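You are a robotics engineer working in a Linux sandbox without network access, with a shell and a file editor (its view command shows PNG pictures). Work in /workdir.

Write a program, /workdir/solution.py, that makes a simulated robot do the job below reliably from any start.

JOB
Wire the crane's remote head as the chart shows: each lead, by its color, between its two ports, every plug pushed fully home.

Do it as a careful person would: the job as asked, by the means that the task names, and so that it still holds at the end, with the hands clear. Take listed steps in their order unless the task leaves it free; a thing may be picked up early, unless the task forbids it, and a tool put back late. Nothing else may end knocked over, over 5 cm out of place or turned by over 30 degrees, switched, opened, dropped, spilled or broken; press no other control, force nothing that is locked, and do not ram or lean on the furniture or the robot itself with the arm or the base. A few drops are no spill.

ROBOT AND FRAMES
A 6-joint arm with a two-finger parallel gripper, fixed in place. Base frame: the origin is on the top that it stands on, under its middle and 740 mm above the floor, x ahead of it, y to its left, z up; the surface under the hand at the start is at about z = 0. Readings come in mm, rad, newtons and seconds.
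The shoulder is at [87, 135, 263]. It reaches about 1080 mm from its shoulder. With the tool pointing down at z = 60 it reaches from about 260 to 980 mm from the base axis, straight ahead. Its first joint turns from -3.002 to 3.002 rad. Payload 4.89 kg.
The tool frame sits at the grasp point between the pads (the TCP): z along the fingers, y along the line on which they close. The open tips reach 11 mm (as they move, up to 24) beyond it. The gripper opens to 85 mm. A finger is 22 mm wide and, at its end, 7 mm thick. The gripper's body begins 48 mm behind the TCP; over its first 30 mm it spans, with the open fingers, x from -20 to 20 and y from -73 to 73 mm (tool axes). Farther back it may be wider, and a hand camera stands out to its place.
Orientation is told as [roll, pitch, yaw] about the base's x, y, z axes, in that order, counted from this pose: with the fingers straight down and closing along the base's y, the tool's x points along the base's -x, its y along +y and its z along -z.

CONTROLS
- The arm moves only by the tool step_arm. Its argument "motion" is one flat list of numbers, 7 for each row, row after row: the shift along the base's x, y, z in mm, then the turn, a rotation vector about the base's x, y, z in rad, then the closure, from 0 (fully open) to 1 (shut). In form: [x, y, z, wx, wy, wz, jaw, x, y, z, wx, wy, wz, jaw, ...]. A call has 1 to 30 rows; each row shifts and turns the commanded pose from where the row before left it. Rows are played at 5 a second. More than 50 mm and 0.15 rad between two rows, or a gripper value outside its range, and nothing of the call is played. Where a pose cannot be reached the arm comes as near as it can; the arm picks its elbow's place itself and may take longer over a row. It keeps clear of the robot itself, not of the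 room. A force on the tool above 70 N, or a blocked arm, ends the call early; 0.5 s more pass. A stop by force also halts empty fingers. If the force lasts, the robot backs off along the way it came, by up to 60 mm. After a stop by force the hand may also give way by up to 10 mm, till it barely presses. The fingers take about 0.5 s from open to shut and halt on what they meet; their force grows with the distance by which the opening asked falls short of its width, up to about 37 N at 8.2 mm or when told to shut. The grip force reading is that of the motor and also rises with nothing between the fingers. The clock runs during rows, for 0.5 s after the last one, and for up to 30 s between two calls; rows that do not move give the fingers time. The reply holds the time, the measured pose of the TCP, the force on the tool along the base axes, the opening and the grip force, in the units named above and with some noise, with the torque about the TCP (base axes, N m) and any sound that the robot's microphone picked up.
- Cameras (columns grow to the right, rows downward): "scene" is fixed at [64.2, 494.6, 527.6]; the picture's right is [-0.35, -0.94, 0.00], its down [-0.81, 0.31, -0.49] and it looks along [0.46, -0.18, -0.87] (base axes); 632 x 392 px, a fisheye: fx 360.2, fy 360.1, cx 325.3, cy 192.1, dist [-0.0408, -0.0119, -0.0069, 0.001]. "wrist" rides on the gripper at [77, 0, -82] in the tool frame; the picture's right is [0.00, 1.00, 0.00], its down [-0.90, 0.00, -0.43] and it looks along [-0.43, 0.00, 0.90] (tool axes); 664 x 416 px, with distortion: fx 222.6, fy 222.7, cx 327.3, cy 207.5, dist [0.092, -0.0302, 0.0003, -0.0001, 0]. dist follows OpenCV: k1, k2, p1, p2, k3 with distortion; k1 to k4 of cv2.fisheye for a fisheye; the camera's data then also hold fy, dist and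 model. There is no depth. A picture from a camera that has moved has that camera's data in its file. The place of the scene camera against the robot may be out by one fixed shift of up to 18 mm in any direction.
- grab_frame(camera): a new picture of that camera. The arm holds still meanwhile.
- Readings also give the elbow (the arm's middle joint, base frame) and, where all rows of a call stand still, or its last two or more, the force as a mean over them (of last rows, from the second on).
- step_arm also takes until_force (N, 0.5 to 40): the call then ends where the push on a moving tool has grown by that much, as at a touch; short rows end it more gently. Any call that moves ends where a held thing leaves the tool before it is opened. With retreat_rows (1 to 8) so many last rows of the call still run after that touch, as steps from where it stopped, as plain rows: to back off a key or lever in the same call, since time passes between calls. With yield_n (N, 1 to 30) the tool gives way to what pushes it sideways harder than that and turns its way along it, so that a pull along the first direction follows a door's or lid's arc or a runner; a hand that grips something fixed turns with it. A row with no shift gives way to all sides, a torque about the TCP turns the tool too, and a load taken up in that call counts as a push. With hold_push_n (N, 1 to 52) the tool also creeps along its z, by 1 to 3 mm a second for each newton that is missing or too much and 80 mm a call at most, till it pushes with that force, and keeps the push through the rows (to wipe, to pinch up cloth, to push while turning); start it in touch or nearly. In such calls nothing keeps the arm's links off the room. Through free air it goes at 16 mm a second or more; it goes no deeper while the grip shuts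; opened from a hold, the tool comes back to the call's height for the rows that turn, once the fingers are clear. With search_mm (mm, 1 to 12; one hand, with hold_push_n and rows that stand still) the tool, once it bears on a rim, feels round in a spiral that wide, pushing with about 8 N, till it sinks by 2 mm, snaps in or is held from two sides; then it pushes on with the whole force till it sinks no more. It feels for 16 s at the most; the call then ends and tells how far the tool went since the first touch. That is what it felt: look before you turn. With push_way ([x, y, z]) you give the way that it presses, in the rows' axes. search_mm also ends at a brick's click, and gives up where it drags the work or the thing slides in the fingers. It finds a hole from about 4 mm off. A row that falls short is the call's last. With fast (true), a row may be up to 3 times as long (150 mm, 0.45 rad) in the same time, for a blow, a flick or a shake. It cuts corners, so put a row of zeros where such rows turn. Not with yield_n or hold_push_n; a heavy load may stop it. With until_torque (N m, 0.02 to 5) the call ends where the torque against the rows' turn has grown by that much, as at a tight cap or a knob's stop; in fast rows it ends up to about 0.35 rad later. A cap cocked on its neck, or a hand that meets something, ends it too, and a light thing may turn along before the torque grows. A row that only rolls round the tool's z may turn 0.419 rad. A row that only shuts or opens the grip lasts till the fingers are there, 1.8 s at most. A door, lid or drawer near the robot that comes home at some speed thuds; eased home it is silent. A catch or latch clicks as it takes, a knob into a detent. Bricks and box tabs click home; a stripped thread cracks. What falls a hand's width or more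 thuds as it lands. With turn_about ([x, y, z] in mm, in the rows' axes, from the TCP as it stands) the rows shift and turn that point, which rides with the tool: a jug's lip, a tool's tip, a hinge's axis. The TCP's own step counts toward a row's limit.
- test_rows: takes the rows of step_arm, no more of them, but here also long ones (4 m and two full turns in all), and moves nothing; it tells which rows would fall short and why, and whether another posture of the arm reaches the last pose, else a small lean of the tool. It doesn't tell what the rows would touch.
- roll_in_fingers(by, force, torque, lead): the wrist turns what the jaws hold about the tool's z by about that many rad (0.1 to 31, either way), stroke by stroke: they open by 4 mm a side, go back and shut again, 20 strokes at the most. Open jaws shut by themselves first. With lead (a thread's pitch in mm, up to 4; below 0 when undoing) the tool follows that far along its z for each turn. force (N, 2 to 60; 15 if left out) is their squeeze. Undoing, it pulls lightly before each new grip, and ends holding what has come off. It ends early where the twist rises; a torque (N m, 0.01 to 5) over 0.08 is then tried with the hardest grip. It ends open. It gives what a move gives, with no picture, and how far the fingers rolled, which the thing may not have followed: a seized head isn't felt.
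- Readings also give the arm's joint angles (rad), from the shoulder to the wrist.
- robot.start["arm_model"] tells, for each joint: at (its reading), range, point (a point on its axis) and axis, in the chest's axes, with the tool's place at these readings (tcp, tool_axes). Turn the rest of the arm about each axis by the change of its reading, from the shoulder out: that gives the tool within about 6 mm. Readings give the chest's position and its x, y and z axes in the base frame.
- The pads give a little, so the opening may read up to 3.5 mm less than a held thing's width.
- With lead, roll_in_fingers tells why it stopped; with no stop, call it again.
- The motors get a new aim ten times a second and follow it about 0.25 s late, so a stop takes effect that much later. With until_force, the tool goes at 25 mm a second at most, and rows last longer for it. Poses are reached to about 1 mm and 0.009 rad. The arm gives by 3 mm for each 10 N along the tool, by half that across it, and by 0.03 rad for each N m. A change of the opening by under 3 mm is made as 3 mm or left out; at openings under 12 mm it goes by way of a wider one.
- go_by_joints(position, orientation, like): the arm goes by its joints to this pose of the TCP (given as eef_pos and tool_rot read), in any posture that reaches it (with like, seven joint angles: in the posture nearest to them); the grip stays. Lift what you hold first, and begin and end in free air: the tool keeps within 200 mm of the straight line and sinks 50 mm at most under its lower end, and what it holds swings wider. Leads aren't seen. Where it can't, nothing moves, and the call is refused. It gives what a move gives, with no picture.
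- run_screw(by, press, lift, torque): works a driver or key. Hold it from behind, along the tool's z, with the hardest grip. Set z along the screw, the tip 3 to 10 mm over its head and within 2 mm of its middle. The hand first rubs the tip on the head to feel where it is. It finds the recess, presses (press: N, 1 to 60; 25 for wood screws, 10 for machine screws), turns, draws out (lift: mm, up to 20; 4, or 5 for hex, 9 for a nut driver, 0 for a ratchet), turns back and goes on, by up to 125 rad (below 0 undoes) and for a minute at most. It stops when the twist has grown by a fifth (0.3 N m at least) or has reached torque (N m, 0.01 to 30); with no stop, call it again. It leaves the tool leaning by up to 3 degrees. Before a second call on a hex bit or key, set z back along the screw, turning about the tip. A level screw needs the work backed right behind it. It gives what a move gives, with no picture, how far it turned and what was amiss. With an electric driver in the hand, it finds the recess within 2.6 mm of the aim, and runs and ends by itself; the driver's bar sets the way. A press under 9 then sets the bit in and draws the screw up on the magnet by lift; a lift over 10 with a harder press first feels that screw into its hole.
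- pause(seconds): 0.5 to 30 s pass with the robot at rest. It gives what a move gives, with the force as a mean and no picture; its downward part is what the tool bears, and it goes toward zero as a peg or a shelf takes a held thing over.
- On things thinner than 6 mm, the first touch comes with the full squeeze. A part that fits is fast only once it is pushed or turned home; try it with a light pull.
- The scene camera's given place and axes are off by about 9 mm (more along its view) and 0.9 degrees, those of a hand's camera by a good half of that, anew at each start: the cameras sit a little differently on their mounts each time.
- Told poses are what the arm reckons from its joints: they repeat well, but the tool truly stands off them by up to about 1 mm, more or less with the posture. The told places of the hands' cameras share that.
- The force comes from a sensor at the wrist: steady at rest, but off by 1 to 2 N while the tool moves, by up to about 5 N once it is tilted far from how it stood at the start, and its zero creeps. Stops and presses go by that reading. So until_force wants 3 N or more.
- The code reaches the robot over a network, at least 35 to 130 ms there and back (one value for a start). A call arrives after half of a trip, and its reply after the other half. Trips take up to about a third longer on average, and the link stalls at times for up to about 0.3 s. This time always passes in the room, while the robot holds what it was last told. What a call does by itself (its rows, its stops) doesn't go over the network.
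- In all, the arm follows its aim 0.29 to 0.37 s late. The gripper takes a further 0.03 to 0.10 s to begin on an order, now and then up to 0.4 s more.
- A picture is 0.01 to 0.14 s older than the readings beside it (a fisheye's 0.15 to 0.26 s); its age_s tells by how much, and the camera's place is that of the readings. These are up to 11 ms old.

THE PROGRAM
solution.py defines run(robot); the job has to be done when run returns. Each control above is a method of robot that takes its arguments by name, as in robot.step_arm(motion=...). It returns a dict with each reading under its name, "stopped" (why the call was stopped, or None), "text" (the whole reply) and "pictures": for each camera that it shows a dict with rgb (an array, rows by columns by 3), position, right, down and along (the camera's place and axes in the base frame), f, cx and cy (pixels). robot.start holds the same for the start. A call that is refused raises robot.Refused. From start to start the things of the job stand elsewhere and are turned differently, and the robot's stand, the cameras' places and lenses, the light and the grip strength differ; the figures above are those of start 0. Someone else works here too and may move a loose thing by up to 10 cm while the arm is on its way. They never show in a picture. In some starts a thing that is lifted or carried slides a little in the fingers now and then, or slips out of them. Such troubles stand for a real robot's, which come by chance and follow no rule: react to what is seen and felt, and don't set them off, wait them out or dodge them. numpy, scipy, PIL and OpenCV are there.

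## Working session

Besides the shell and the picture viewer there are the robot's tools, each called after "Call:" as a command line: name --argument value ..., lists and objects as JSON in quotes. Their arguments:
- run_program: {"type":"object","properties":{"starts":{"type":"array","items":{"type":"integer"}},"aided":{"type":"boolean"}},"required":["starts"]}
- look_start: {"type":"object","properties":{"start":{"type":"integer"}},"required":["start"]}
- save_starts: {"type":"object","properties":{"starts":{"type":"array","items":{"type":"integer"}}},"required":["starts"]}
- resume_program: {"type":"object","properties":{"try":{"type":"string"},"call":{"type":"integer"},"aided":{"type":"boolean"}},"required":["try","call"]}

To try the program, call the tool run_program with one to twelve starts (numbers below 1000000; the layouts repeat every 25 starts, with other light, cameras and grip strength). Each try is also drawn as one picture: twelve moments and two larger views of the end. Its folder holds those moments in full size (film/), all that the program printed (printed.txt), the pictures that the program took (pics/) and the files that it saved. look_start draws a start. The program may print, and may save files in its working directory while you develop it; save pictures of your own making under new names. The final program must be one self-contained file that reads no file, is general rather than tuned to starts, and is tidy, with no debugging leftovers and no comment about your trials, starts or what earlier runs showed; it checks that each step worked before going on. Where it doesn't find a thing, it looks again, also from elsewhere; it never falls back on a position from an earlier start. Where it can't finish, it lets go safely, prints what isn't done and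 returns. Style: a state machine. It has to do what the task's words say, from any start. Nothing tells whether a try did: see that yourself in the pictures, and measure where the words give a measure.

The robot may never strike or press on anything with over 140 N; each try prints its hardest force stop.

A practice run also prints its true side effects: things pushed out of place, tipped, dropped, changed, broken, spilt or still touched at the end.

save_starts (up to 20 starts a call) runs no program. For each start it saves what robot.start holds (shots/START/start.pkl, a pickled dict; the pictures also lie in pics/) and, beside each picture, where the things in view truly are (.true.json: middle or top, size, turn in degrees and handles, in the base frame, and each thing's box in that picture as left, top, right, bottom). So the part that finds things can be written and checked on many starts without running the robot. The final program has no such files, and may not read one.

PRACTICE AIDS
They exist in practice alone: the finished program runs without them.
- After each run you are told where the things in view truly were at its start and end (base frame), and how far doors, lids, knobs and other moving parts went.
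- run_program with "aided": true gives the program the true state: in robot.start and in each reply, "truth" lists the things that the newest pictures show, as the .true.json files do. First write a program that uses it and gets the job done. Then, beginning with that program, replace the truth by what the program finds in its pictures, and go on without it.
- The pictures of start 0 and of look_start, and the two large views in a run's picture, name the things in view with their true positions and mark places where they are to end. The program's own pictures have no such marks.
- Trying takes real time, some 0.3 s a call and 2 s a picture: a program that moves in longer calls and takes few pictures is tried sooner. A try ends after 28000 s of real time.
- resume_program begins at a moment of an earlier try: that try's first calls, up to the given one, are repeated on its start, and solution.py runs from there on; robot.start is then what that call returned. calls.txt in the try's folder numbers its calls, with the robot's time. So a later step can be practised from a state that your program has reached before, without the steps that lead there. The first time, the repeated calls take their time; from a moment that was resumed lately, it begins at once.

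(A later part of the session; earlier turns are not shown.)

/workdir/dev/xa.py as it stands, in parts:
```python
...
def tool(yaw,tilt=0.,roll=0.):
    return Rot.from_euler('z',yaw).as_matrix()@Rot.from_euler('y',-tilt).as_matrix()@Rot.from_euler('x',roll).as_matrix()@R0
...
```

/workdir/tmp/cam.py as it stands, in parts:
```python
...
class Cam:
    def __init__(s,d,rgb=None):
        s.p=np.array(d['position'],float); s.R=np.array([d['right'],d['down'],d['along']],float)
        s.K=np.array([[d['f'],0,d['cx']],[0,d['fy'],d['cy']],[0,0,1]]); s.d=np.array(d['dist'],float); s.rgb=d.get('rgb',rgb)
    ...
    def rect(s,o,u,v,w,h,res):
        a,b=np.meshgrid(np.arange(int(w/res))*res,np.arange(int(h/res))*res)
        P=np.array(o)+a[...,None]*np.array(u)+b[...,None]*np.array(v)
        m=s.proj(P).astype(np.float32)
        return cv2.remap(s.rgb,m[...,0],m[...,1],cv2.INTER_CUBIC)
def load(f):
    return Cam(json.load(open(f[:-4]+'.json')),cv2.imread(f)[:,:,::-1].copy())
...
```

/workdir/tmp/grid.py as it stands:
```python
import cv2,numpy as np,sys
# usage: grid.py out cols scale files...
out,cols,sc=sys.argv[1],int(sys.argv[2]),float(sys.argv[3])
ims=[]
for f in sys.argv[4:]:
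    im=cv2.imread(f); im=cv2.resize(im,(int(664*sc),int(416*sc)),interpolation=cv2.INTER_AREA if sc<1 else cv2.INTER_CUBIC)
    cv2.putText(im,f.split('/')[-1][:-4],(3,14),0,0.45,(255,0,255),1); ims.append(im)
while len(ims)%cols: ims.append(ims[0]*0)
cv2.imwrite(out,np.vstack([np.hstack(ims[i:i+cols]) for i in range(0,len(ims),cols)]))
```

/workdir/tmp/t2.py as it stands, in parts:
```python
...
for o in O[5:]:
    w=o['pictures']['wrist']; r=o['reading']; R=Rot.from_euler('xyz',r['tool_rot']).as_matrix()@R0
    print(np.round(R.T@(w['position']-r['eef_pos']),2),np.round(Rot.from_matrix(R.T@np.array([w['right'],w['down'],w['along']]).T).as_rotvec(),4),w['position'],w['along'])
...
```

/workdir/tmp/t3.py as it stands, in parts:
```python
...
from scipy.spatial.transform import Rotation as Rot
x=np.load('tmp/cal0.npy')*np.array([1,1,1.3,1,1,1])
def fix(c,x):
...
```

View /workdir/tmp/g.png

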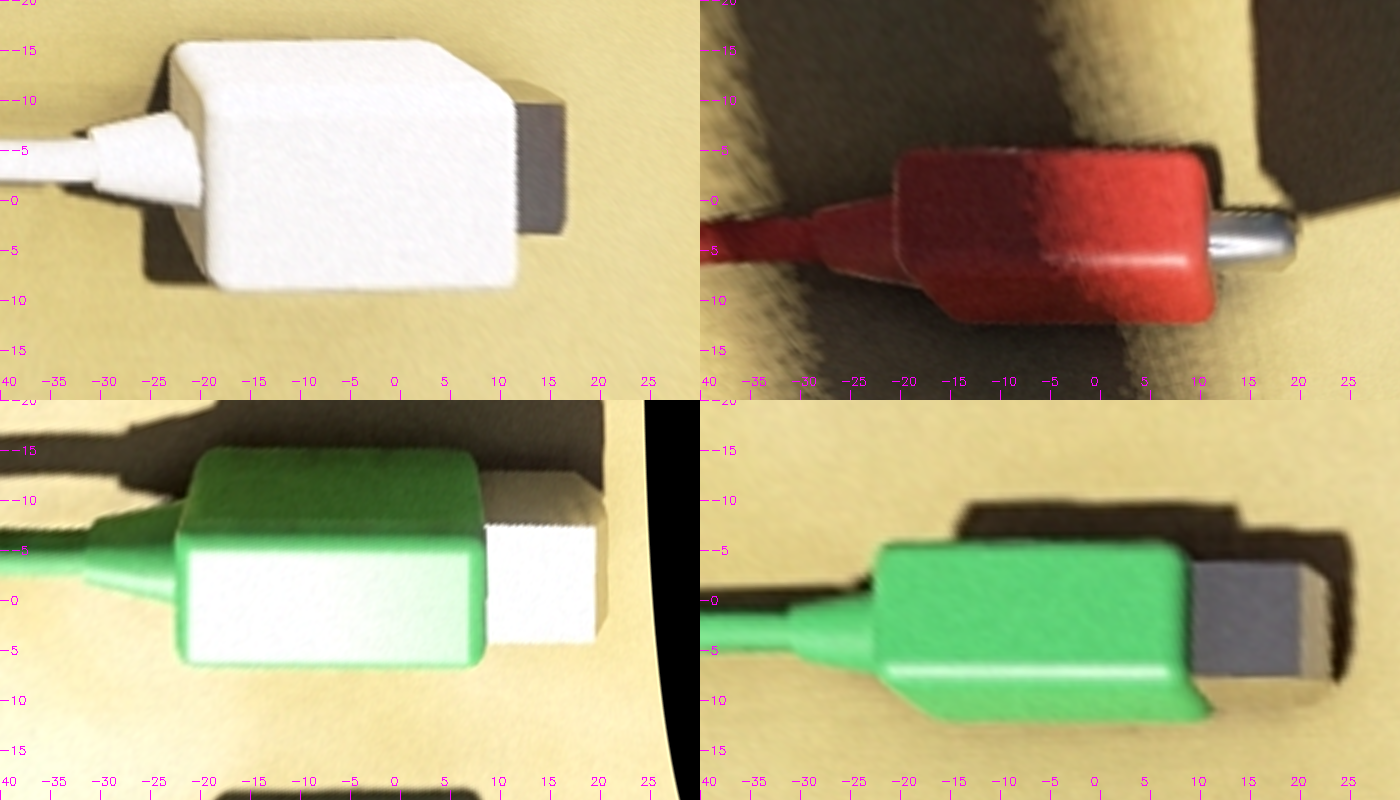

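Call:
run_program --starts '[0]' --aided true

```text
start 0: the program ran to its end; ended at 30 s after 22 calls; force stops 0; side effects: none; picture: runs/007_start0/film.png
truly, at the start (base frame, mm): red lead middle [781.0, 295.0, 3.0]; red plug middle [678.0, 346.0, 7.0], turned 77.0 degrees; red plug middle [666.0, 295.0, 7.0], turned 77.0 degrees; green lead middle [726.0, 426.0, 3.0]; green plug middle [598.0, 457.0, 7.0], turned 88.0 degrees; green plug middle [596.0, 405.0, 7.0], turned 88.0 degrees; blue lead middle [378.0, 549.0, 3.0]; blue plug middle [500.0, 499.0, 7.0], turned -124.0 degrees; blue plug middle [471.0, 456.0, 7.0], turned -124.0 degrees; white lead middle [336.0, 318.0, 3.0]; white plug middle [447.0, 347.0, 7.0], turned -89.0 degrees; white plug middle [449.0, 295.0, 7.0], turned -89.0 degrees; wiring chart middle [520.0, -18.0, 183.0], turned -180.0 degrees
truly, at the end (base frame, mm): red lead middle [781.0, 295.0, 3.0]; red plug middle [678.0, 346.0, 7.0], turned 77.0 degrees; red plug middle [666.0, 295.0, 7.0], turned 77.0 degrees; green lead middle [726.0, 426.0, 3.0]; green plug middle [598.0, 457.0, 7.0], turned 88.0 degrees; green plug middle [596.0, 405.0, 7.0], turned 88.0 degrees; blue lead middle [378.0, 549.0, 3.0]; blue plug middle [500.0, 499.0, 7.0], turned -124.0 degrees; blue plug middle [471.0, 456.0, 7.0], turned -124.0 degrees; white lead middle [336.0, 368.0, 14.0]; white plug middle [447.0, 347.0, 7.0], turned -121.0 degrees; white plug middle [365.0, 242.0, 41.0], turned -179.0 degrees; wiring chart middle [520.0, -18.0, 183.0], turned -180.0 degrees
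442.0, 294.9, 25.5] t 7.6 [442.1, 294.9, 26.0] [0.002, -0.002, 0.016] F [-0.3, 0.2, -0.2] M [-0.02, -0.05, 0.04] w 40.1 0.0 None []
grip 1.00 t 9.4 [442.0, 294.9, 25.9] [0.002, -0.002, 0.016] F [0.1, 0.2, -0.2] M [-0.02, 0.02, 0.03] w 21.1 36.5 None ['mean force: [0.01, 0.31, -0.09]']
    white [447.0, 347.0, 7.0] -89.0 90 [0.0, 13.0]
    white [449.0, 295.0, 7.0] -90.0 90 [0.0, 13.0]
go [442.0, 294.9, 58.5] t 10.8 [441.6, 294.9, 57.9] [0.002, -0.002, 0.016] F [-0.2, 0.0, -0.3] M [0.02, -0.01, 0.02] w 21.1 37.0 None []
go [366.0, 275.0, 58.9] t 14.2 [366.9, 274.0, 60.2] [0.002, 0.006, -1.573] F [0.1, -0.1, 0.3] M [0.03, 0.02, 0.02] w 21.1 36.9 None []
    white [447.0, 348.0, 7.0] -116.0 90 [0.0, 13.0]
    white [367.0, 267.0, 41.0] 180.0 90 [34.0, 47.0]
go [366.0, 262.0, 58.9] t 15.3 [365.6, 262.5, 58.6] [-0.002, 0.0, -1.571] F [-0.2, 1.0, -1.0] M [-0.16, 0.01, 0.04] w 20.9 36.7 None []
go [366.0, 235.0, 58.9] t 17.1 [365.8, 258.0, 59.1] [-0.004, -0.002, -1.571] F [-0.1, 0.4, 0.3] M [-0.04, 0.02, 0.01] w 20.9 37.2 stopped in row 5: the force on the tool changed by as much as was asked; the commanded pose now lies on the row's line, as far along as the tool got ["stopped in row 5: the force on the tool changed by as much as was asked; the commanded pose now lies on the row's line, as far along as the tool got"]
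    white [447.0, 347.0, 7.0] -120.0 90 [0.0, 13.0]
    white [365.0, 251.0, 40.0] 180.0 90 [33.0, 46.0]
search t 26.3 [364.6, 247.9, 60.6] [0.009, 0.052, -1.557] F [0.7, -3.5, 1.1] M [-0.07, 0.07, 0.02] w 20.9 37.1 stopped in row 5: it sank and bears again, or is held from two sides; the commanded pose is now the measured one ['mean force: [-0.26, 8.22, 1.12]', 'the tool went since the first touch: [-1.0, -7.9, 1.5]', 'heard: snap', 'stopped in row 5: it sank and bears again, or is held from two sides; the commanded pose is now the measured one']
    white [447.0, 347.0, 7.0] -121.0 90 [0.0, 13.0]
    white [365.0, 242.0, 41.0] -179.0 87 [33.0, 49.0]
grip 0.53 t 28.3 [364.6, 247.9, 60.5] [0.009, 0.051, -1.555] F [-0.8, -0.2, -0.3] M [0.04, -0.08, 0.02] w 40.1 0.0 None ['mean force: [-0.57, -0.15, -0.41]']
    white [447.0, 347.0, 7.0] -121.0 90 [0.0, 13.0]
    white [365.0, 242.0, 41.0] -179.0 88 [33.0, 48.0]
go [364.6, 257.9, 140.5] t 29.9 [364.3, 258.4, 141.1] [0.011, 0.051, -1.555] F [-0.7, -0.9, 0.1] M [0.13, -0.09, 0.0] w 40.1 0.1 None []
    white [447.0, 347.0, 7.0] -121.0 90 [0.0, 13.0]
    white [365.0, 242.0, 41.0] -179.0 88 [33.0, 48.0]
```

```bash
cd /workdir; P=runs/007_start0/pics; ls $P/*wrist.png | sed -n '2,3p;5,5p;7,8p;10,10p' | xargs python3 tmp/grid.py tmp/g.png 2 1
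sed -i 's|ex=\[l for l in o\[.text.\].split(.\\n.) if |ex=[l for l in o["text"].split("\\n") if not l.startswith("stopped") and |; s|o\[.stopped.\],ex|(o["stopped"] or "")[:60],ex|' dev/xa.py; grep -n "ex=\|,ex" dev/xa.py | cut -c1-150
```

```text
14:        ex=[l for l in o["text"].split("\n") if not l.startswith("stopped") and l.split(':')[0] not in ('time','eef_pos','tool_rot','contact_force'
15:        if s.v: print(tag,'t',o['time'],o['eef_pos'],o['tool_rot'],'F',o['contact_force'],'M',o['moment'],'w',o['grip_width'],o['grip_force'],(o["s
```

View /workdir/tmp/g.png

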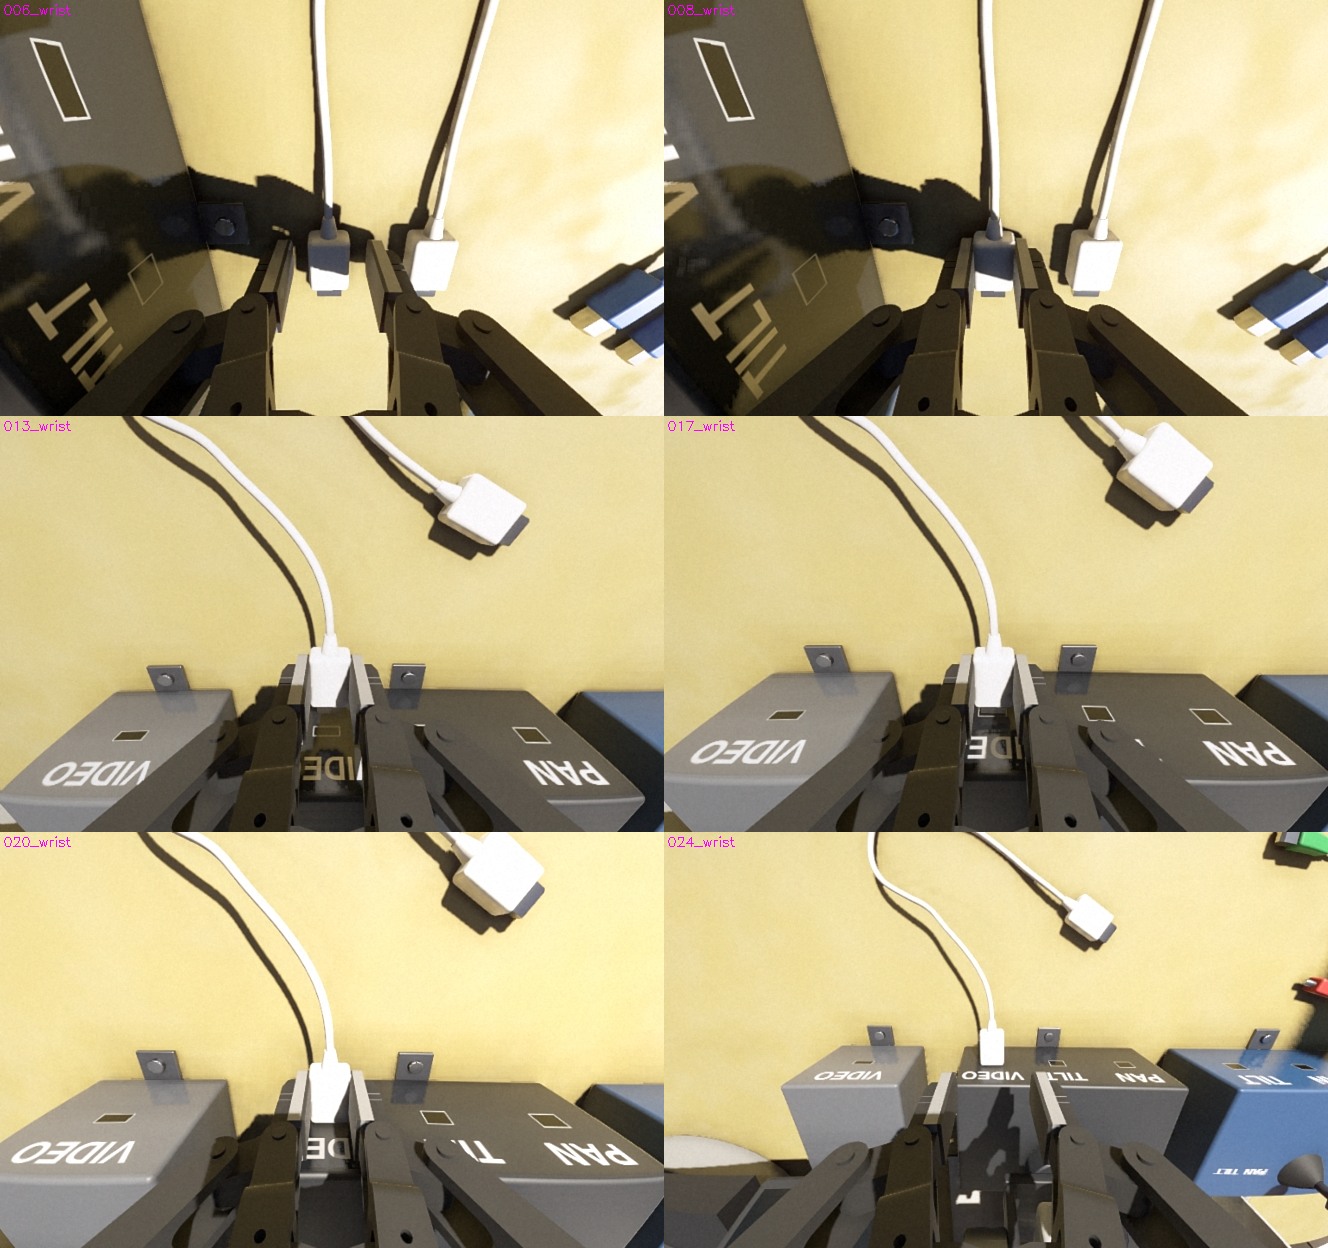

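View /workdir/runs/007_start0/film.png

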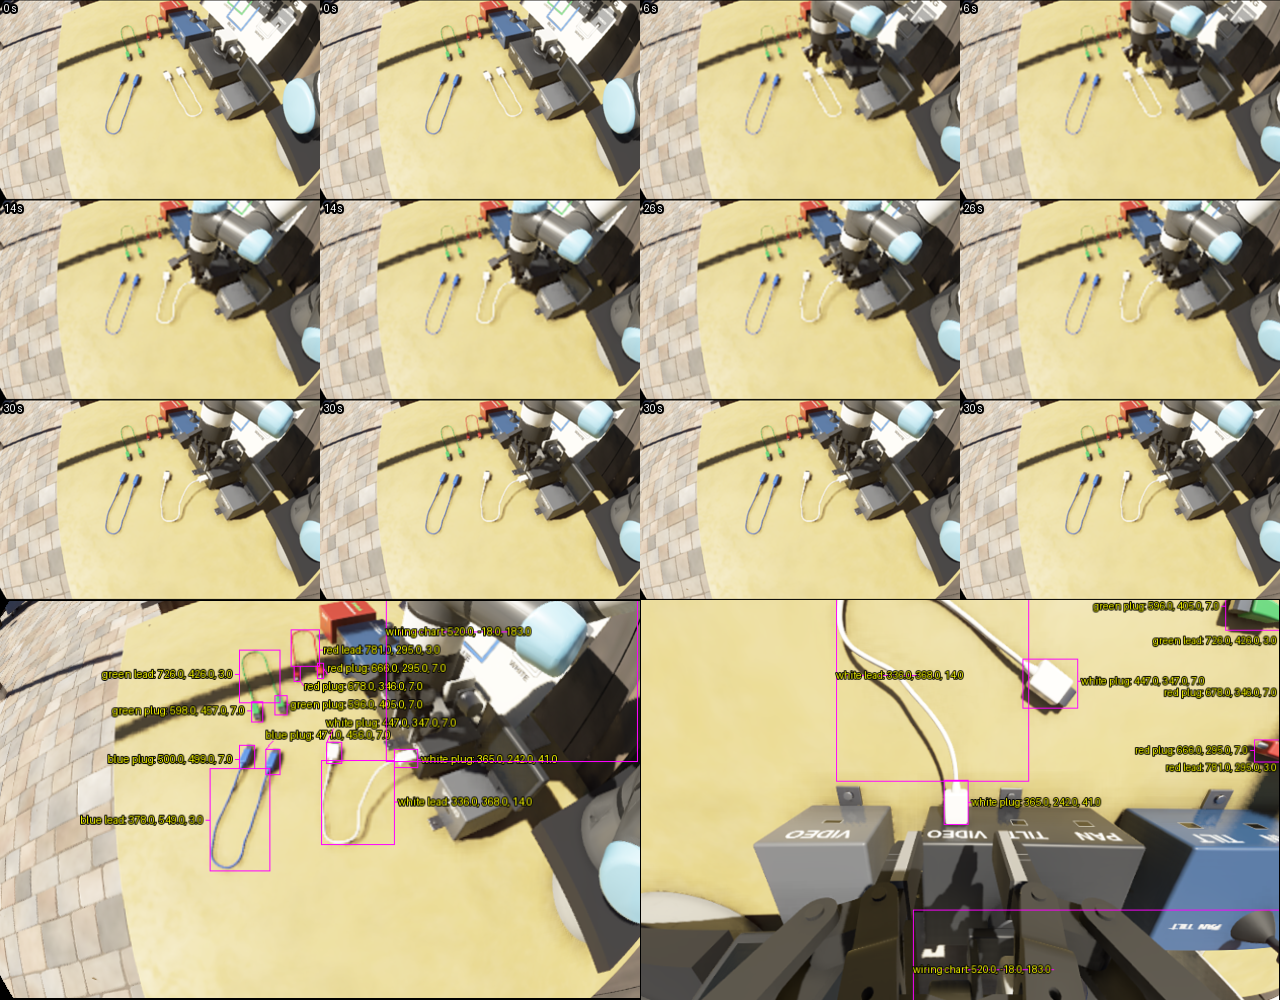

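```bash
cd /workdir; cat > solution.py <<'E'
import sys; sys.path.insert(0,"/workdir")
from dev.xa import *
def run(robot):
    a=A(robot); a.v=False
    a.go([a.p[0],a.p[1],520],tool(0))
    for p,yaw,t in (((520,0,520),70,0),((520,0,520),0,15),((520,0,520),-80,30),((440,-40,520),-130,30)):
        a.go(p,tool(D(yaw),D(t))); a.pic(); print(a.o['joint angles'],a.o['stopped'])
E
```

```text
(no output)
```

Call:
run_program --starts '[27,10,18]'

```text
start 27: the program ran to its end; ended at 12 s after 9 calls; force stops 0; side effects: none; picture: runs/008_start27/film.png
truly, at the start (base frame, mm): red lead middle [761.0, 302.0, 4.0]; red plug middle [663.0, 362.0, 7.0], turned 72.0 degrees; red plug middle [646.0, 313.0, 7.0], turned 71.0 degrees; green lead middle [650.0, 358.0, 3.0]; green plug middle [538.0, 428.0, 7.0], turned 69.0 degrees; green plug middle [520.0, 380.0, 7.0], turned 69.0 degrees; blue lead middle [312.0, 393.0, 4.0]; blue plug middle [427.0, 451.0, 7.0], turned -77.0 degrees; blue plug middle [445.0, 401.0, 7.0], turned -73.0 degrees; white lead middle [271.0, 357.0, 4.0]; white plug middle [382.0, 320.0, 7.0], turned -117.0 degrees; white plug middle [352.0, 281.0, 7.0], turned -120.0 degrees; wiring chart middle [520.0, -21.0, 183.0], turned -180.0 degrees
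truly, at the end (base frame, mm): red lead middle [761.0, 302.0, 4.0]; red plug middle [663.0, 362.0, 7.0], turned 72.0 degrees; red plug middle [646.0, 313.0, 7.0], turned 71.0 degrees; green lead middle [650.0, 358.0, 3.0]; green plug middle [538.0, 428.0, 7.0], turned 69.0 degrees; green plug middle [520.0, 380.0, 7.0], turned 69.0 degrees; blue lead middle [312.0, 393.0, 4.0]; blue plug middle [427.0, 451.0, 7.0], turned -77.0 degrees; blue plug middle [445.0, 401.0, 7.0], turned -73.0 degrees; white lead middle [271.0, 357.0, 4.0]; white plug middle [382.0, 320.0, 7.0], turned -117.0 degrees; white plug middle [352.0, 281.0, 7.0], turned -120.0 degrees; wiring chart middle [520.0, -21.0, 183.0], turned -180.0 degrees
[-0.293, -0.103, 0.0, 1.478, 1.375, 1.574, -1.518] None
[-0.34, -0.265, 0.0, 1.689, 1.672, 1.489, -0.33] None
[-0.031, -0.129, 0.0, 1.616, 1.607, 2.087, 1.335] None
[-0.182, -0.099, 0.0, 1.489, 1.115, 2.019, 2.145] None

start 10: the program ran to its end; ended at 15 s after 9 calls; force stops 0; side effects: none; picture: runs/008_start10/film.png
truly, at the start (base frame, mm): red lead middle [293.0, -830.0, 3.0]; red plug middle [363.0, -744.0, 7.0], turned -33.0 degrees; red plug middle [320.0, -716.0, 7.0], turned -33.0 degrees; green lead middle [350.0, -709.0, 7.0]; green plug middle [334.0, -639.0, 7.0], turned -28.0 degrees; green plug middle [288.0, -614.0, 7.0], turned -28.0 degrees; blue lead middle [449.0, -298.0, 3.0]; blue plug middle [450.0, -429.0, 7.0], turned 169.0 degrees; blue plug middle [399.0, -419.0, 7.0], turned 169.0 degrees; white lead middle [389.0, -459.0, 3.0]; white plug middle [359.0, -570.0, 6.0], turned 152.0 degrees; white plug middle [313.0, -546.0, 6.0], turned 152.0 degrees; wiring chart middle [-16.0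, -544.0, 183.0], turned 88.0 degrees
truly, at the end (base frame, mm): red lead middle [293.0, -830.0, 3.0]; red plug middle [363.0, -744.0, 7.0], turned -33.0 degrees; red plug middle [320.0, -716.0, 7.0], turned -33.0 degrees; green lead middle [350.0, -709.0, 7.0]; green plug middle [334.0, -639.0, 7.0], turned -28.0 degrees; green plug middle [288.0, -614.0, 7.0], turned -28.0 degrees; blue lead middle [449.0, -298.0, 3.0]; blue plug middle [450.0, -429.0, 7.0], turned 169.0 degrees; blue plug middle [399.0, -419.0, 7.0], turned 169.0 degrees; white lead middle [389.0, -459.0, 3.0]; white plug middle [359.0, -570.0, 6.0], turned 152.0 degrees; white plug middle [313.0, -546.0, 6.0], turned 152.0 degrees
[-0.298, -0.106, 0.0, 1.48, 1.375, 1.569, -1.522] None
[-0.342, -0.262, 0.0, 1.689, 1.674, 1.489, -0.333] None
[-0.031, -0.131, 0.0, 1.616, 1.606, 2.084, 1.332] None
[-0.18, -0.093, 0.0, 1.482, 1.105, 2.021, 2.154] None

start 18: the program ran to its end; ended at 12 s after 9 calls; force stops 0; side effects: none; picture: runs/008_start18/film.png
truly, at the start (base frame, mm): red lead middle [787.0, -411.0, 3.0]; red plug middle [708.0, -327.0, 7.0], turned 56.0 degrees; red plug middle [679.0, -370.0, 7.0], turned 56.0 degrees; green lead middle [846.0, -283.0, 3.0]; green plug middle [784.0, -167.0, 7.0], turned 39.0 degrees; green plug middle [744.0, -200.0, 7.0], turned 39.0 degrees; blue lead middle [668.0, 53.0, 3.0]; blue plug middle [722.0, -67.0, 7.0], turned -167.0 degrees; blue plug middle [672.0, -79.0, 7.0], turned -167.0 degrees; white lead middle [508.0, -57.0, 3.0]; white plug middle [616.0, -96.0, 7.0], turned -123.0 degrees; white plug middle [588.0, -140.0, 7.0], turned -123.0 degrees
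truly, at the end (base frame, mm): red lead middle [787.0, -411.0, 3.0]; red plug middle [708.0, -327.0, 7.0], turned 56.0 degrees; red plug middle [679.0, -370.0, 7.0], turned 56.0 degrees; green lead middle [846.0, -283.0, 3.0]; green plug middle [784.0, -167.0, 7.0], turned 39.0 degrees; green plug middle [744.0, -200.0, 7.0], turned 39.0 degrees; blue lead middle [668.0, 53.0, 3.0]; blue plug middle [722.0, -67.0, 7.0], turned -167.0 degrees; blue plug middle [672.0, -79.0, 7.0], turned -167.0 degrees; white lead middle [508.0, -57.0, 3.0]; white plug middle [616.0, -96.0, 7.0], turned -123.0 degrees; white plug middle [588.0, -140.0, 7.0], turned -123.0 degrees
[-0.298, -0.101, 0.0, 1.475, 1.37, 1.567, -1.518] None
[-0.34, -0.264, 0.0, 1.689, 1.672, 1.489, -0.328] None
[-0.033, -0.129, 0.0, 1.614, 1.606, 2.086, 1.328] None
[-0.182, -0.101, 0.0, 1.489, 1.119, 2.019, 2.147] None
```

```bash
cd /workdir; ls runs; python3 tmp/grid.py tmp/g.png 4 0.6 $(for d in $(ls -d runs/*/ | tail -3); do ls ${d}pics/*wrist.png | tail -4; done)
```

```text
002_start1
004_start0
005_start0
006_start0
007_start0
008_start10
008_start18
008_start27
```

View /workdir/tmp/g.png

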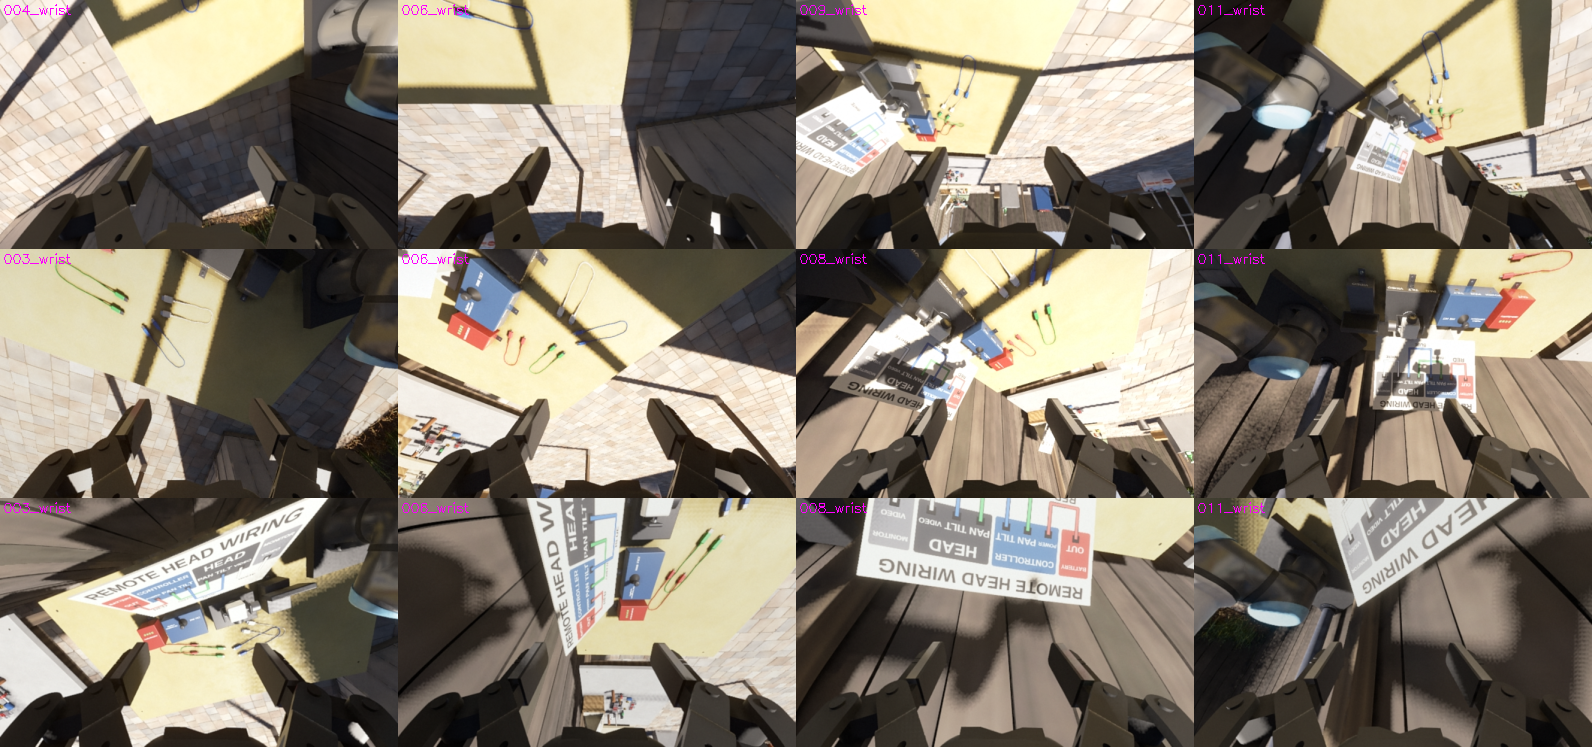

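```bash
cd /workdir; cat > tmp/t4.py <<'E'
from cam import *
import glob
from scipy.spatial.transform import Rotation as Rot
R0=np.diag([-1.,1,-1])
Ms=[]
for d in ('006_start0','007_start0','008_start10','008_start18','008_start27'):
    fs=sorted(glob.glob(f'runs/{d}/e*.pkl'),key=lambda f:int(f.split('/e')[-1][:-4]))
    out=[]
    for f in fs:
        o=pickle.load(open(f,'rb'))
        if 'wrist' not in o['pictures']: continue
        w=o['pictures']['wrist']; r=o['reading']; R=Rot.from_euler('xyz',r['tool_rot']).as_matrix()@R0
        M=R.T@np.array([w['right'],w['down'],w['along']]).T; Ms.append(M)
        out.append(np.round(w['position']-r['eef_pos']-R@[77,0,-82],1).tolist())
    print(d,out)
print(np.mean(Ms,0),np.std(Ms,0))
x=np.load('tmp/cal0.npy')*np.array([1,1,1.3,1,1,1])
def fix(c,x):
    c.p=c.p+c.R.T@x[:3]; c.R=(c.R.T@Rot.from_rotvec(x[3:]).as_matrix()).T; return c
c=fix(load('shots/0/pics/000_wrist.png'),x)
im=c.rect((180,300,75),(1,0,0),(0,-1,0),700,260,0.5).copy()
for k in range(0,700,20):
    cv2.line(im,(k*2,0),(k*2,8),(255,0,255),1)
    if k%40==0: cv2.putText(im,str(k+180),(k*2-10,20),0,0.4,(255,0,255),1)
for k in range(0,260,20):
    cv2.line(im,(0,k*2),(8,k*2),(255,0,255),1); cv2.putText(im,str(300-k),(10,k*2+4),0,0.4,(255,0,255),1)
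cv2.imwrite('tmp/g.png',im[:,:,::-1])
E
python3 tmp/t4.py
```

```text
006_start0 [[0.7, 0.3, -0.3], [0.7, 0.2, -0.3], [0.7, 0.2, -0.3], [0.5, 0.2, -0.3], [0.6, 0.2, -0.3], [0.6, 0.2, -0.3], [0.5, 0.2, -0.1], [0.7, -0.1, -0.3], [0.8, 0.1, -0.1], [0.9, -0.7, -0.4], [0.6, -0.3, 0.1], [0.4, -0.1, -0.2], [0.7, -0.1, -0.2]]
007_start0 [[0.7, -0.0, -0.0], [0.8, -0.0, 0.1], [1.0, 0.1, 0.2], [1.0, 0.2, -0.5], [0.9, 0.3, -0.4], [0.6, -0.3, -0.2], [0.7, 0.6, -0.3], [0.9, 0.6, -0.2], [0.9, 0.0, -0.0]]
008_start10 [[0.5, 0.1, -0.2], [0.7, 0.2, -0.2], [0.8, -0.1, -0.0], [0.7, -0.0, -0.0]]
008_start18 [[0.4, 0.7, -0.3], [0.7, 0.5, 0.2], [0.2, 0.2, -0.0], [0.1, 0.5, -0.0]]
008_start27 [[-1.5, -1.5, -0.5], [-2.0, -0.2, -1.2], [-0.8, 0.1, -1.6], [-0.0, 0.3, -1.6]]
[[ 4.82883956e-04 -9.02605944e-01 -4.30451422e-01]
 [ 9.99999491e-01  3.66761261e-04  3.49340092e-04]
 [-1.60917882e-04 -4.30441389e-01  9.02622529e-01]] [[1.11381228e-03 5.01979730e-04 1.05521294e-03]
 [4.22537344e-05 1.14691713e-03 9.33846950e-04]
 [9.78294867e-04 1.05426991e-03 5.02308301e-04]]
```

View /workdir/tmp/g.png

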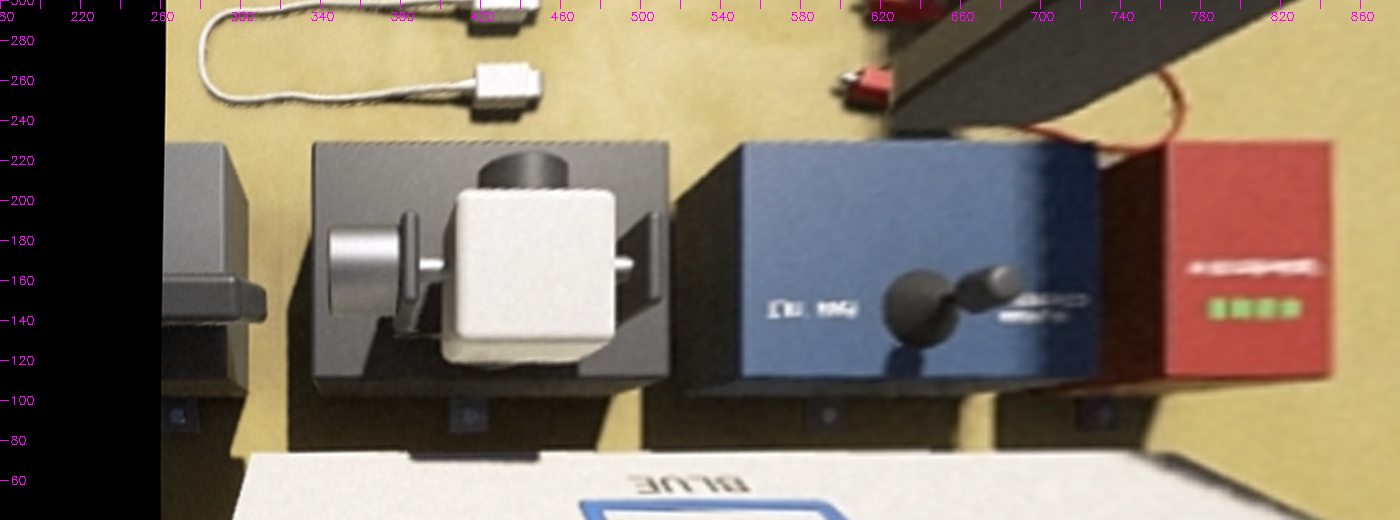

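```bash
cd /workdir; cat > dev/p1_base.py <<'E'
"""Wires the crane's remote head: four leads, eight plugs, each pushed home in its port.

Lengths are in mm and angles in rad. The rig frame has its origin on the table under the middle
of the controller's front, u along the row of devices toward the battery, v out of the fronts.
"""
from dataclasses import dataclass

import cv2
import numpy as np
from scipy.optimize import least_squares, minimize
from scipy.spatial.transform import Rotation

UP = np.array([0.0, 0.0, 1.0])
TOOL_DOWN = np.diag([-1.0, 1.0, -1.0])
FULL_OPENING = 85.0
CAMERA_PLACE = np.array([77.0, 0.0, -82.0])
CAMERA_AXES = np.array([[0.0, -0.9026, -0.4305], [1.0, 0.0, 0.0], [0.0, -0.4305, 0.9026]])


def wrap(angle):
    return (angle + np.pi) % (2 * np.pi) - np.pi


def heading(angle):
    return np.array([np.cos(angle), np.sin(angle), 0.0])


def turned(yaw, lean=0.0, roll=0.0):
    """Axes whose x points along yaw, raised by lean, and rolled about itself."""
    return Rotation.from_euler("ZYX", [yaw, -lean, roll]).as_matrix()


def ramp(value, low, high):
    return np.clip((value - low) / (high - low), 0.0, 1.0)


# ---------------------------------------------------------------- camera


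class View:
    """A wrist picture with the camera's pose, reckoned from the tool and the mount's error."""

    def __init__(self, picture, tcp, opening, mount):
        self.rgb = picture["rgb"]
        self.tcp = np.array(tcp, float)
        self.opening = opening
        self.mount = mount
        told = np.array([picture["right"], picture["down"], picture["along"]]).T
        self.tool = Rotation.from_matrix(told @ CAMERA_AXES.T).as_matrix()
        self.focal = np.array([picture["f"], picture["fy"]])
        self.middle = np.array([picture["cx"], picture["cy"]])
        self.dist = np.array(picture["dist"], float)

    @property
    def place(self):
        return self.tcp + self.tool @ (CAMERA_PLACE + self.mount[:3])

    def project_tool(self, points):
        """Pixels of points in the tool frame; those outside the lens's field go to (-99, -99)."""
        axes = CAMERA_AXES @ Rotation.from_rotvec(self.mount[3:]).as_matrix()
        local = (points - CAMERA_PLACE - self.mount[:3]) @ axes
        depth = np.maximum(local[..., 2], 1e-3)
        x, y = local[..., 0] / depth, local[..., 1] / depth
        square = x * x + y * y
        k1, k2, p1, p2, k3 = self.dist
        gain = 1 + square * (k1 + square * (k2 + square * k3))
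        pixels = np.stack([x * gain + 2 * p1 * x * y + p2 * (square + 2 * x * x),
                           y * gain + 2 * p2 * x * y + p1 * (square + 2 * y * y)], -1)
        return np.where((square < 3.0)[..., None], pixels * self.focal + self.middle, -99.0)

    def project(self, points):
        return self.project_tool((points - self.tcp) @ self.tool)

    def clear(self):
        """1 where the picture shows the room, 0 where the gripper may be in the way."""
        mask = np.ones(self.rgb.shape[:2], np.float32)
        half = self.opening / 2
        for side in (-1, 1):
            outline = np.array([[11, half - 3, 28], [11, half + 13, 28], [18, half + 22, -12],
                                [18, half / 2 + 52, -30], [18, 85, -52], [18, 85, -75], [18, 0, -75],
                                [18, 0, -44], [-18, half - 8, -44], [-14, half - 3, 28]]) * [1, side, 1]
            cv2.fillPoly(mask, [np.int32(self.project_tool(outline))], 0)
        mask[-40:] = 0
        return mask


def sample(image, pixels, border=0.0):
    """The image's values at a row or a grid of pixels, interpolated."""
    grid = np.float32(pixels).reshape(-1, pixels.shape[-2], 2)
    values = cv2.remap(image, grid, None, cv2.INTER_LINEAR, borderValue=(border,) * 3)
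    return values.reshape(pixels.shape[:-1] + image.shape[2:])
E
cat > dev/p2_arm.py <<'E'


# ---------------------------------------------------------------- arm


class Arm:
    """Moves the tool by place and (yaw, lean, roll), with the yaw counted without wrapping."""

    def __init__(self, robot):
        self.robot = robot
        self.reading = robot.start
        self.mount = np.zeros(6)
        self.closure = 1 - self.opening / FULL_OPENING
        self.aim = self.place
        self.aim_axes = self.axes
        joints = self.reading["joint angles"]
        self.angles = np.array([joints[0] - joints[-1], 0.0, 0.0])
        self.angles = self.measured_angles()

    @property
    def place(self):
        return np.array(self.reading["eef_pos"], float)

    @property
    def axes(self):
        return Rotation.from_euler("xyz", self.reading["tool_rot"]).as_matrix()

    @property
    def opening(self):
        return self.reading["grip_width"]

    @property
    def force(self):
        return np.array(self.reading["contact_force"], float)

    def measured_angles(self):
        yaw, dip, roll = Rotation.from_matrix(self.axes).as_euler("ZYX")
        return np.array([self.angles[0] + wrap(yaw - self.angles[0]), -dip, roll])

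    @staticmethod
    def free_yaw(place):
        """The yaw at which the last joint is in the middle of its range, with the tool at place."""
        return np.arctan2(place[1], place[0]) - np.arcsin(min(1.0, 145 / np.hypot(*place[:2])))

    def yaw_near(self, yaw, place):
        middle = self.free_yaw(place)
        return middle + wrap(yaw - middle)

    def play(self, rows, **options):
        """Plays rows of shift and turn, and keeps track of the commanded pose."""
        rows = np.array(rows, float).reshape(-1, 6)
        motion = np.c_[rows, np.full(len(rows), np.clip(self.closure, 0, 1))]
        self.reading = self.robot.step_arm(motion=motion.ravel().tolist(), **options)
        begin = self.aim
        for row in rows:
            self.aim = self.aim + row[:3]
            self.aim_axes = Rotation.from_rotvec(row[3:]).as_matrix() @ self.aim_axes
        stopped = self.reading["stopped"]
        way = self.aim - begin
        if stopped and "row's line" in stopped and way.any():
            self.aim = begin + way * np.dot(self.place - begin, way) / np.dot(way, way)
        lag = self.place - self.aim
        twist = Rotation.from_matrix(self.axes @ self.aim_axes.T).as_rotvec()
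        share = 0.25 if way.any() and np.linalg.norm(self.force) < 3 else 0.0
        if stopped and ("row's line" not in stopped or np.linalg.norm(lag) > 3 or rows[:, 3:].any()):
            share = 1.0
        self.aim = self.aim + share * lag
        self.aim_axes = Rotation.from_rotvec(share * twist).as_matrix() @ self.aim_axes
        return not stopped

    def move(self, place, angles=None, step=40.0, turn=0.13, **options):
        """Goes straight to a pose; False if the move was stopped on the way."""
        place = np.array(place, float)
        angles = self.angles if angles is None else np.pad(np.float64(angles), (0, 3 - len(angles)))
        first, start = self.angles, self.aim
        count = int(max(np.linalg.norm(place - start) / step, np.abs(angles - first).sum() / turn)) + 1
        for done in range(0, count, 28):
            rows, at, axes = [], self.aim, self.aim_axes
            for share in np.arange(done + 1, min(done + 28, count) + 1) / count:
                self.angles = first + share * (angles - first)
                goal, goal_axes = start + share * (place - start), turned(*self.angles)
                spin = Rotation.from_matrix(goal_axes @ axes.T).as_rotvec()
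                spin *= min(1.0, 0.149 / max(np.linalg.norm(spin), 1e-9))
                rows.append(np.r_[goal - at, spin])
                at, axes = goal, Rotation.from_rotvec(spin).as_matrix() @ axes
            if not self.play(rows + [np.zeros(6)], **options):
                joints = self.reading["joint angles"]
                self.angles = np.array([joints[0] - joints[-1], 0.0, 0.0])
                self.angles = self.measured_angles()
                return False
        return True

    def shift(self, offset, **options):
        return self.move(self.aim + offset, **options)

    def set_opening(self, opening):
        self.closure = 1 - opening / FULL_OPENING
        self.play(np.zeros((2, 6)))

    def look(self):
        picture = self.robot.grab_frame(camera="wrist")["pictures"]["wrist"]
        return View(picture, self.place, self.opening, self.mount)
E
cat > dev/p3_rig.py <<'E'


# ---------------------------------------------------------------- the row of devices

DEVICE_TOP = 76.0
DEVICE_DEPTH = 118.0


@dataclass
class Rig:
    origin: np.ndarray
    angle: float

    def point(self, u, v, z=0.0):
        u, v, z = (np.asarray(a, float)[..., None] for a in np.broadcast_arrays(u, v, z))
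        return self.origin + u * heading(self.angle) + v * heading(self.angle + np.pi / 2) + z * UP

    def local(self, points):
        return (points - self.origin) @ turned(self.angle)

    @property
    def inward(self):
        """The yaw of a plug that points into a port."""
        return self.angle - np.pi / 2


def tints(rgb):
    """How red, green, blue and yellow each pixel is, whatever its brightness."""
    red, green, blue = cv2.split(cv2.GaussianBlur(np.float32(rgb), (0, 0), 0.6))
    total = red + green + blue + 20
    return {"red": (red - np.maximum(green, blue)) / total,
            "green": (green - np.maximum(red, blue)) / total,
            "blue": (blue - (2 * red + green) / 3) / total,
            "yellow": (np.minimum(red, green) - blue) / total}


def find_rig(views):
    """Finds the red battery beside the blue controller; gives the rig and how well it fits."""
    cell, reach = 5.0, 50
    x, y = np.meshgrid(np.arange(-400, 1150, cell), np.arange(-1150, 1150, cell))
    grid = np.stack([x, y, np.full_like(x, DEVICE_TOP)], -1)
    layers = {"red": [], "blue": []}
    for view in views:
        tint, clear, pixels = tints(view.rgb), view.clear(), view.project(grid)
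        layers["red"].append(sample(ramp(tint["red"], 0.10, 0.20) * clear, pixels))
        layers["blue"].append(sample(ramp(tint["blue"], 0.04, 0.12) * clear, pixels))
    agreed = {name: np.sort(layer, 0)[-2] for name, layer in layers.items()}
    offsets = np.stack(np.meshgrid(*[np.arange(-reach, reach + 1) * cell] * 2), -1)
    best = (0.0, None)
    for angle in np.radians(np.arange(-180, 180, 4)):
        u, v = np.moveaxis(offsets @ turned(angle)[:2, :2], -1, 0)
        scores = []
        for name, middle, half in (("red", 140, 42), ("blue", -25, 89)):
            outside = np.maximum(np.abs(u - middle) - half, np.abs(v) - DEVICE_DEPTH / 2)
            top, rim = outside < 0, (outside >= 0) & (outside < 35)
            kernel = np.float32(top / top.sum() - rim / rim.sum())
            scores.append(cv2.filter2D(agreed[name], -1, kernel, borderType=cv2.BORDER_CONSTANT))
        score = np.minimum(*scores) + 0.5 * np.maximum(*scores) * (np.minimum(*scores) > 0.1)
        at = np.unravel_index(score.argmax(), score.shape)
        if score[at] > best[0]:
            origin = Rig(grid[at] * [1, 1, 0], angle).point(-25, DEVICE_DEPTH / 2)
            best = (score[at] / 1.0, Rig(origin, angle))
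    return best[1], best[0]
E
cat > dev/lib.py <<'E'
import glob,os,pickle,sys
for _f in sorted(glob.glob('/workdir/dev/p[0-9]*.py')):
    exec(compile(open(_f).read(),_f,'exec'))
def oldviews(d):
    out=[]
    for f in sorted(glob.glob(f'{d}/e*.pkl'),key=lambda f:int(f.split('/e')[-1][:-4])):
        o=pickle.load(open(f,'rb'))
        if 'wrist' in o['pictures']:
            v=View(o['pictures']['wrist'],o['reading']['eef_pos'],o['reading']['grip_width'],np.zeros(6)); v.truth=o.get('truth'); out.append(v)
    return out
def grid(ims,cols,name='/workdir/tmp/g.png'):
    ims=[np.uint8(np.clip(i if i.ndim==3 else np.dstack([i]*3),0,255)) for i in ims]
    h=max(i.shape[0] for i in ims); w=max(i.shape[1] for i in ims)
    ims=[np.pad(i,((0,h-i.shape[0]),(0,w-i.shape[1]),(0,0))) for i in ims]
    while len(ims)%cols: ims.append(ims[0]*0)
    cv2.imwrite(name,np.vstack([np.hstack(ims[i:i+cols]) for i in range(0,len(ims),cols)])[:,:,::-1])
def label(im,t,y=14):
    im=np.ascontiguousarray(np.uint8(np.clip(im if im.ndim==3 else np.dstack([im]*3),0,255))); cv2.putText(im,str(t),(3,y),0,0.45,(255,0,255),1); return im
E
cat > tmp/t5.py <<'E'
from dev.lib import *
import time
for d in ('008_start10','008_start18','008_start27'):
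    V=oldviews('runs/'+d); t=time.time(); r,s=find_rig(V); print(d,r.origin,np.degrees(r.angle),s,time.time()-t)
V=oldviews('runs/006_start0')
grid([cv2.resize(V[i].rgb*(0.5+0.5*V[i].clear()[...,None])+(1-V[i].clear()[...,None])*[0,0,90],None,fx=.6,fy=.6) for i in (2,5,6)],3)
E
python3 tmp/t5.py
```

```text
Traceback (most recent call last):
  File "/workdir/tmp/t5.py", line 4, in <module>
    V=oldviews('runs/'+d); t=time.time(); r,s=find_rig(V); print(d,r.origin,np.degrees(r.angle),s,time.time()-t)
                                                                   ^^^^^^^^
AttributeError: 'NoneType' object has no attribute 'origin'
```

View /workdir/tmp/g.png

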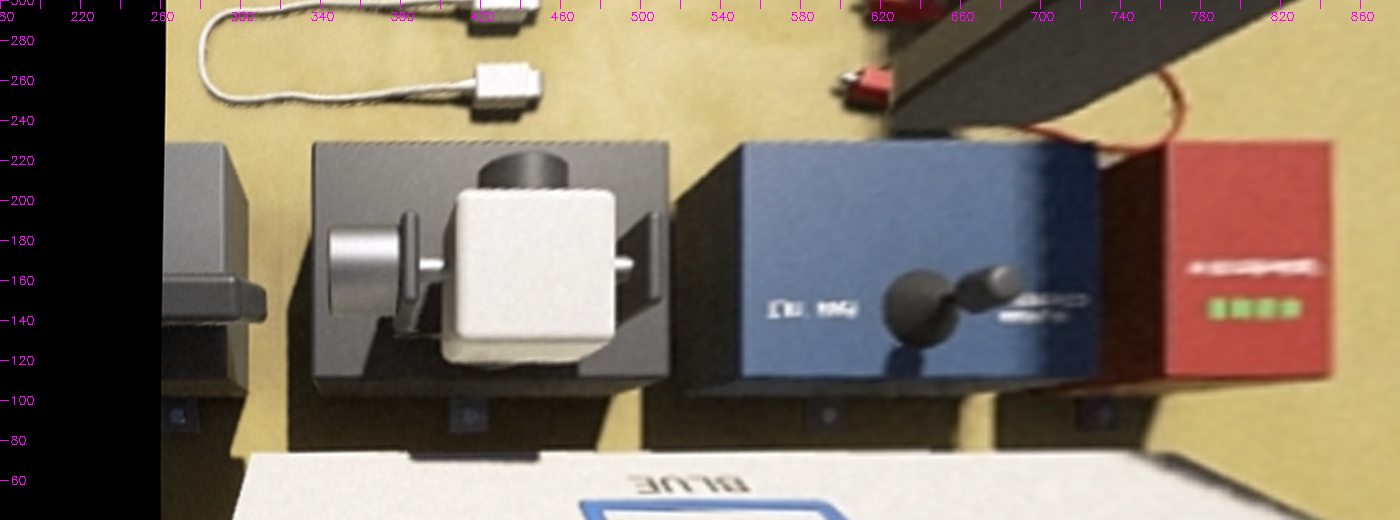

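```bash
cd /workdir; python3 - <<'E'
s=open('dev/p1_base.py').read()
a=s.index("        half = self.opening / 2\n"); b=s.index("        mask[-40:] = 0")
s=s[:a]+'''        outline = np.array([[-5, -6], [22, -6], [45, 12], [75, 48], [150, 64], [300, 110], [300, 250],
                            [self.opening / 2.5 - 14, 250], [-6, 55]])
        for side in (-1, 1):
            tip = self.project_tool(np.array([11, side * self.opening / 2, finger_reach(self.opening)]))
            cv2.fillPoly(mask, [np.int32(tip + outline * [side, 1])], 0)
'''+s[b:]
s=s.replace('''# ---------------------------------------------------------------- camera
''','''def finger_reach(opening):
    """How far the fingertips stand beyond the TCP."""
    return np.interp(opening, [0, 20, 40, 60, 75, 85], [24.0, 23.9, 22.6, 19.5, 15.2, 11.0])


# ---------------------------------------------------------------- camera
''')
open('dev/p1_base.py','w').write(s)
E
python3 tmp/t5.py
```

```text
008_start10 [ 238.09157138 -662.95615902    0.        ] -88.0 1.0175229 1.1135311126708984
008_start18 [ 573.00134885 -320.19249252    0.        ] -44.0 0.9959177 1.0592701435089111
008_start27 [630. 224.   0.] 0.0 0.6989051 1.1017405986785889
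```

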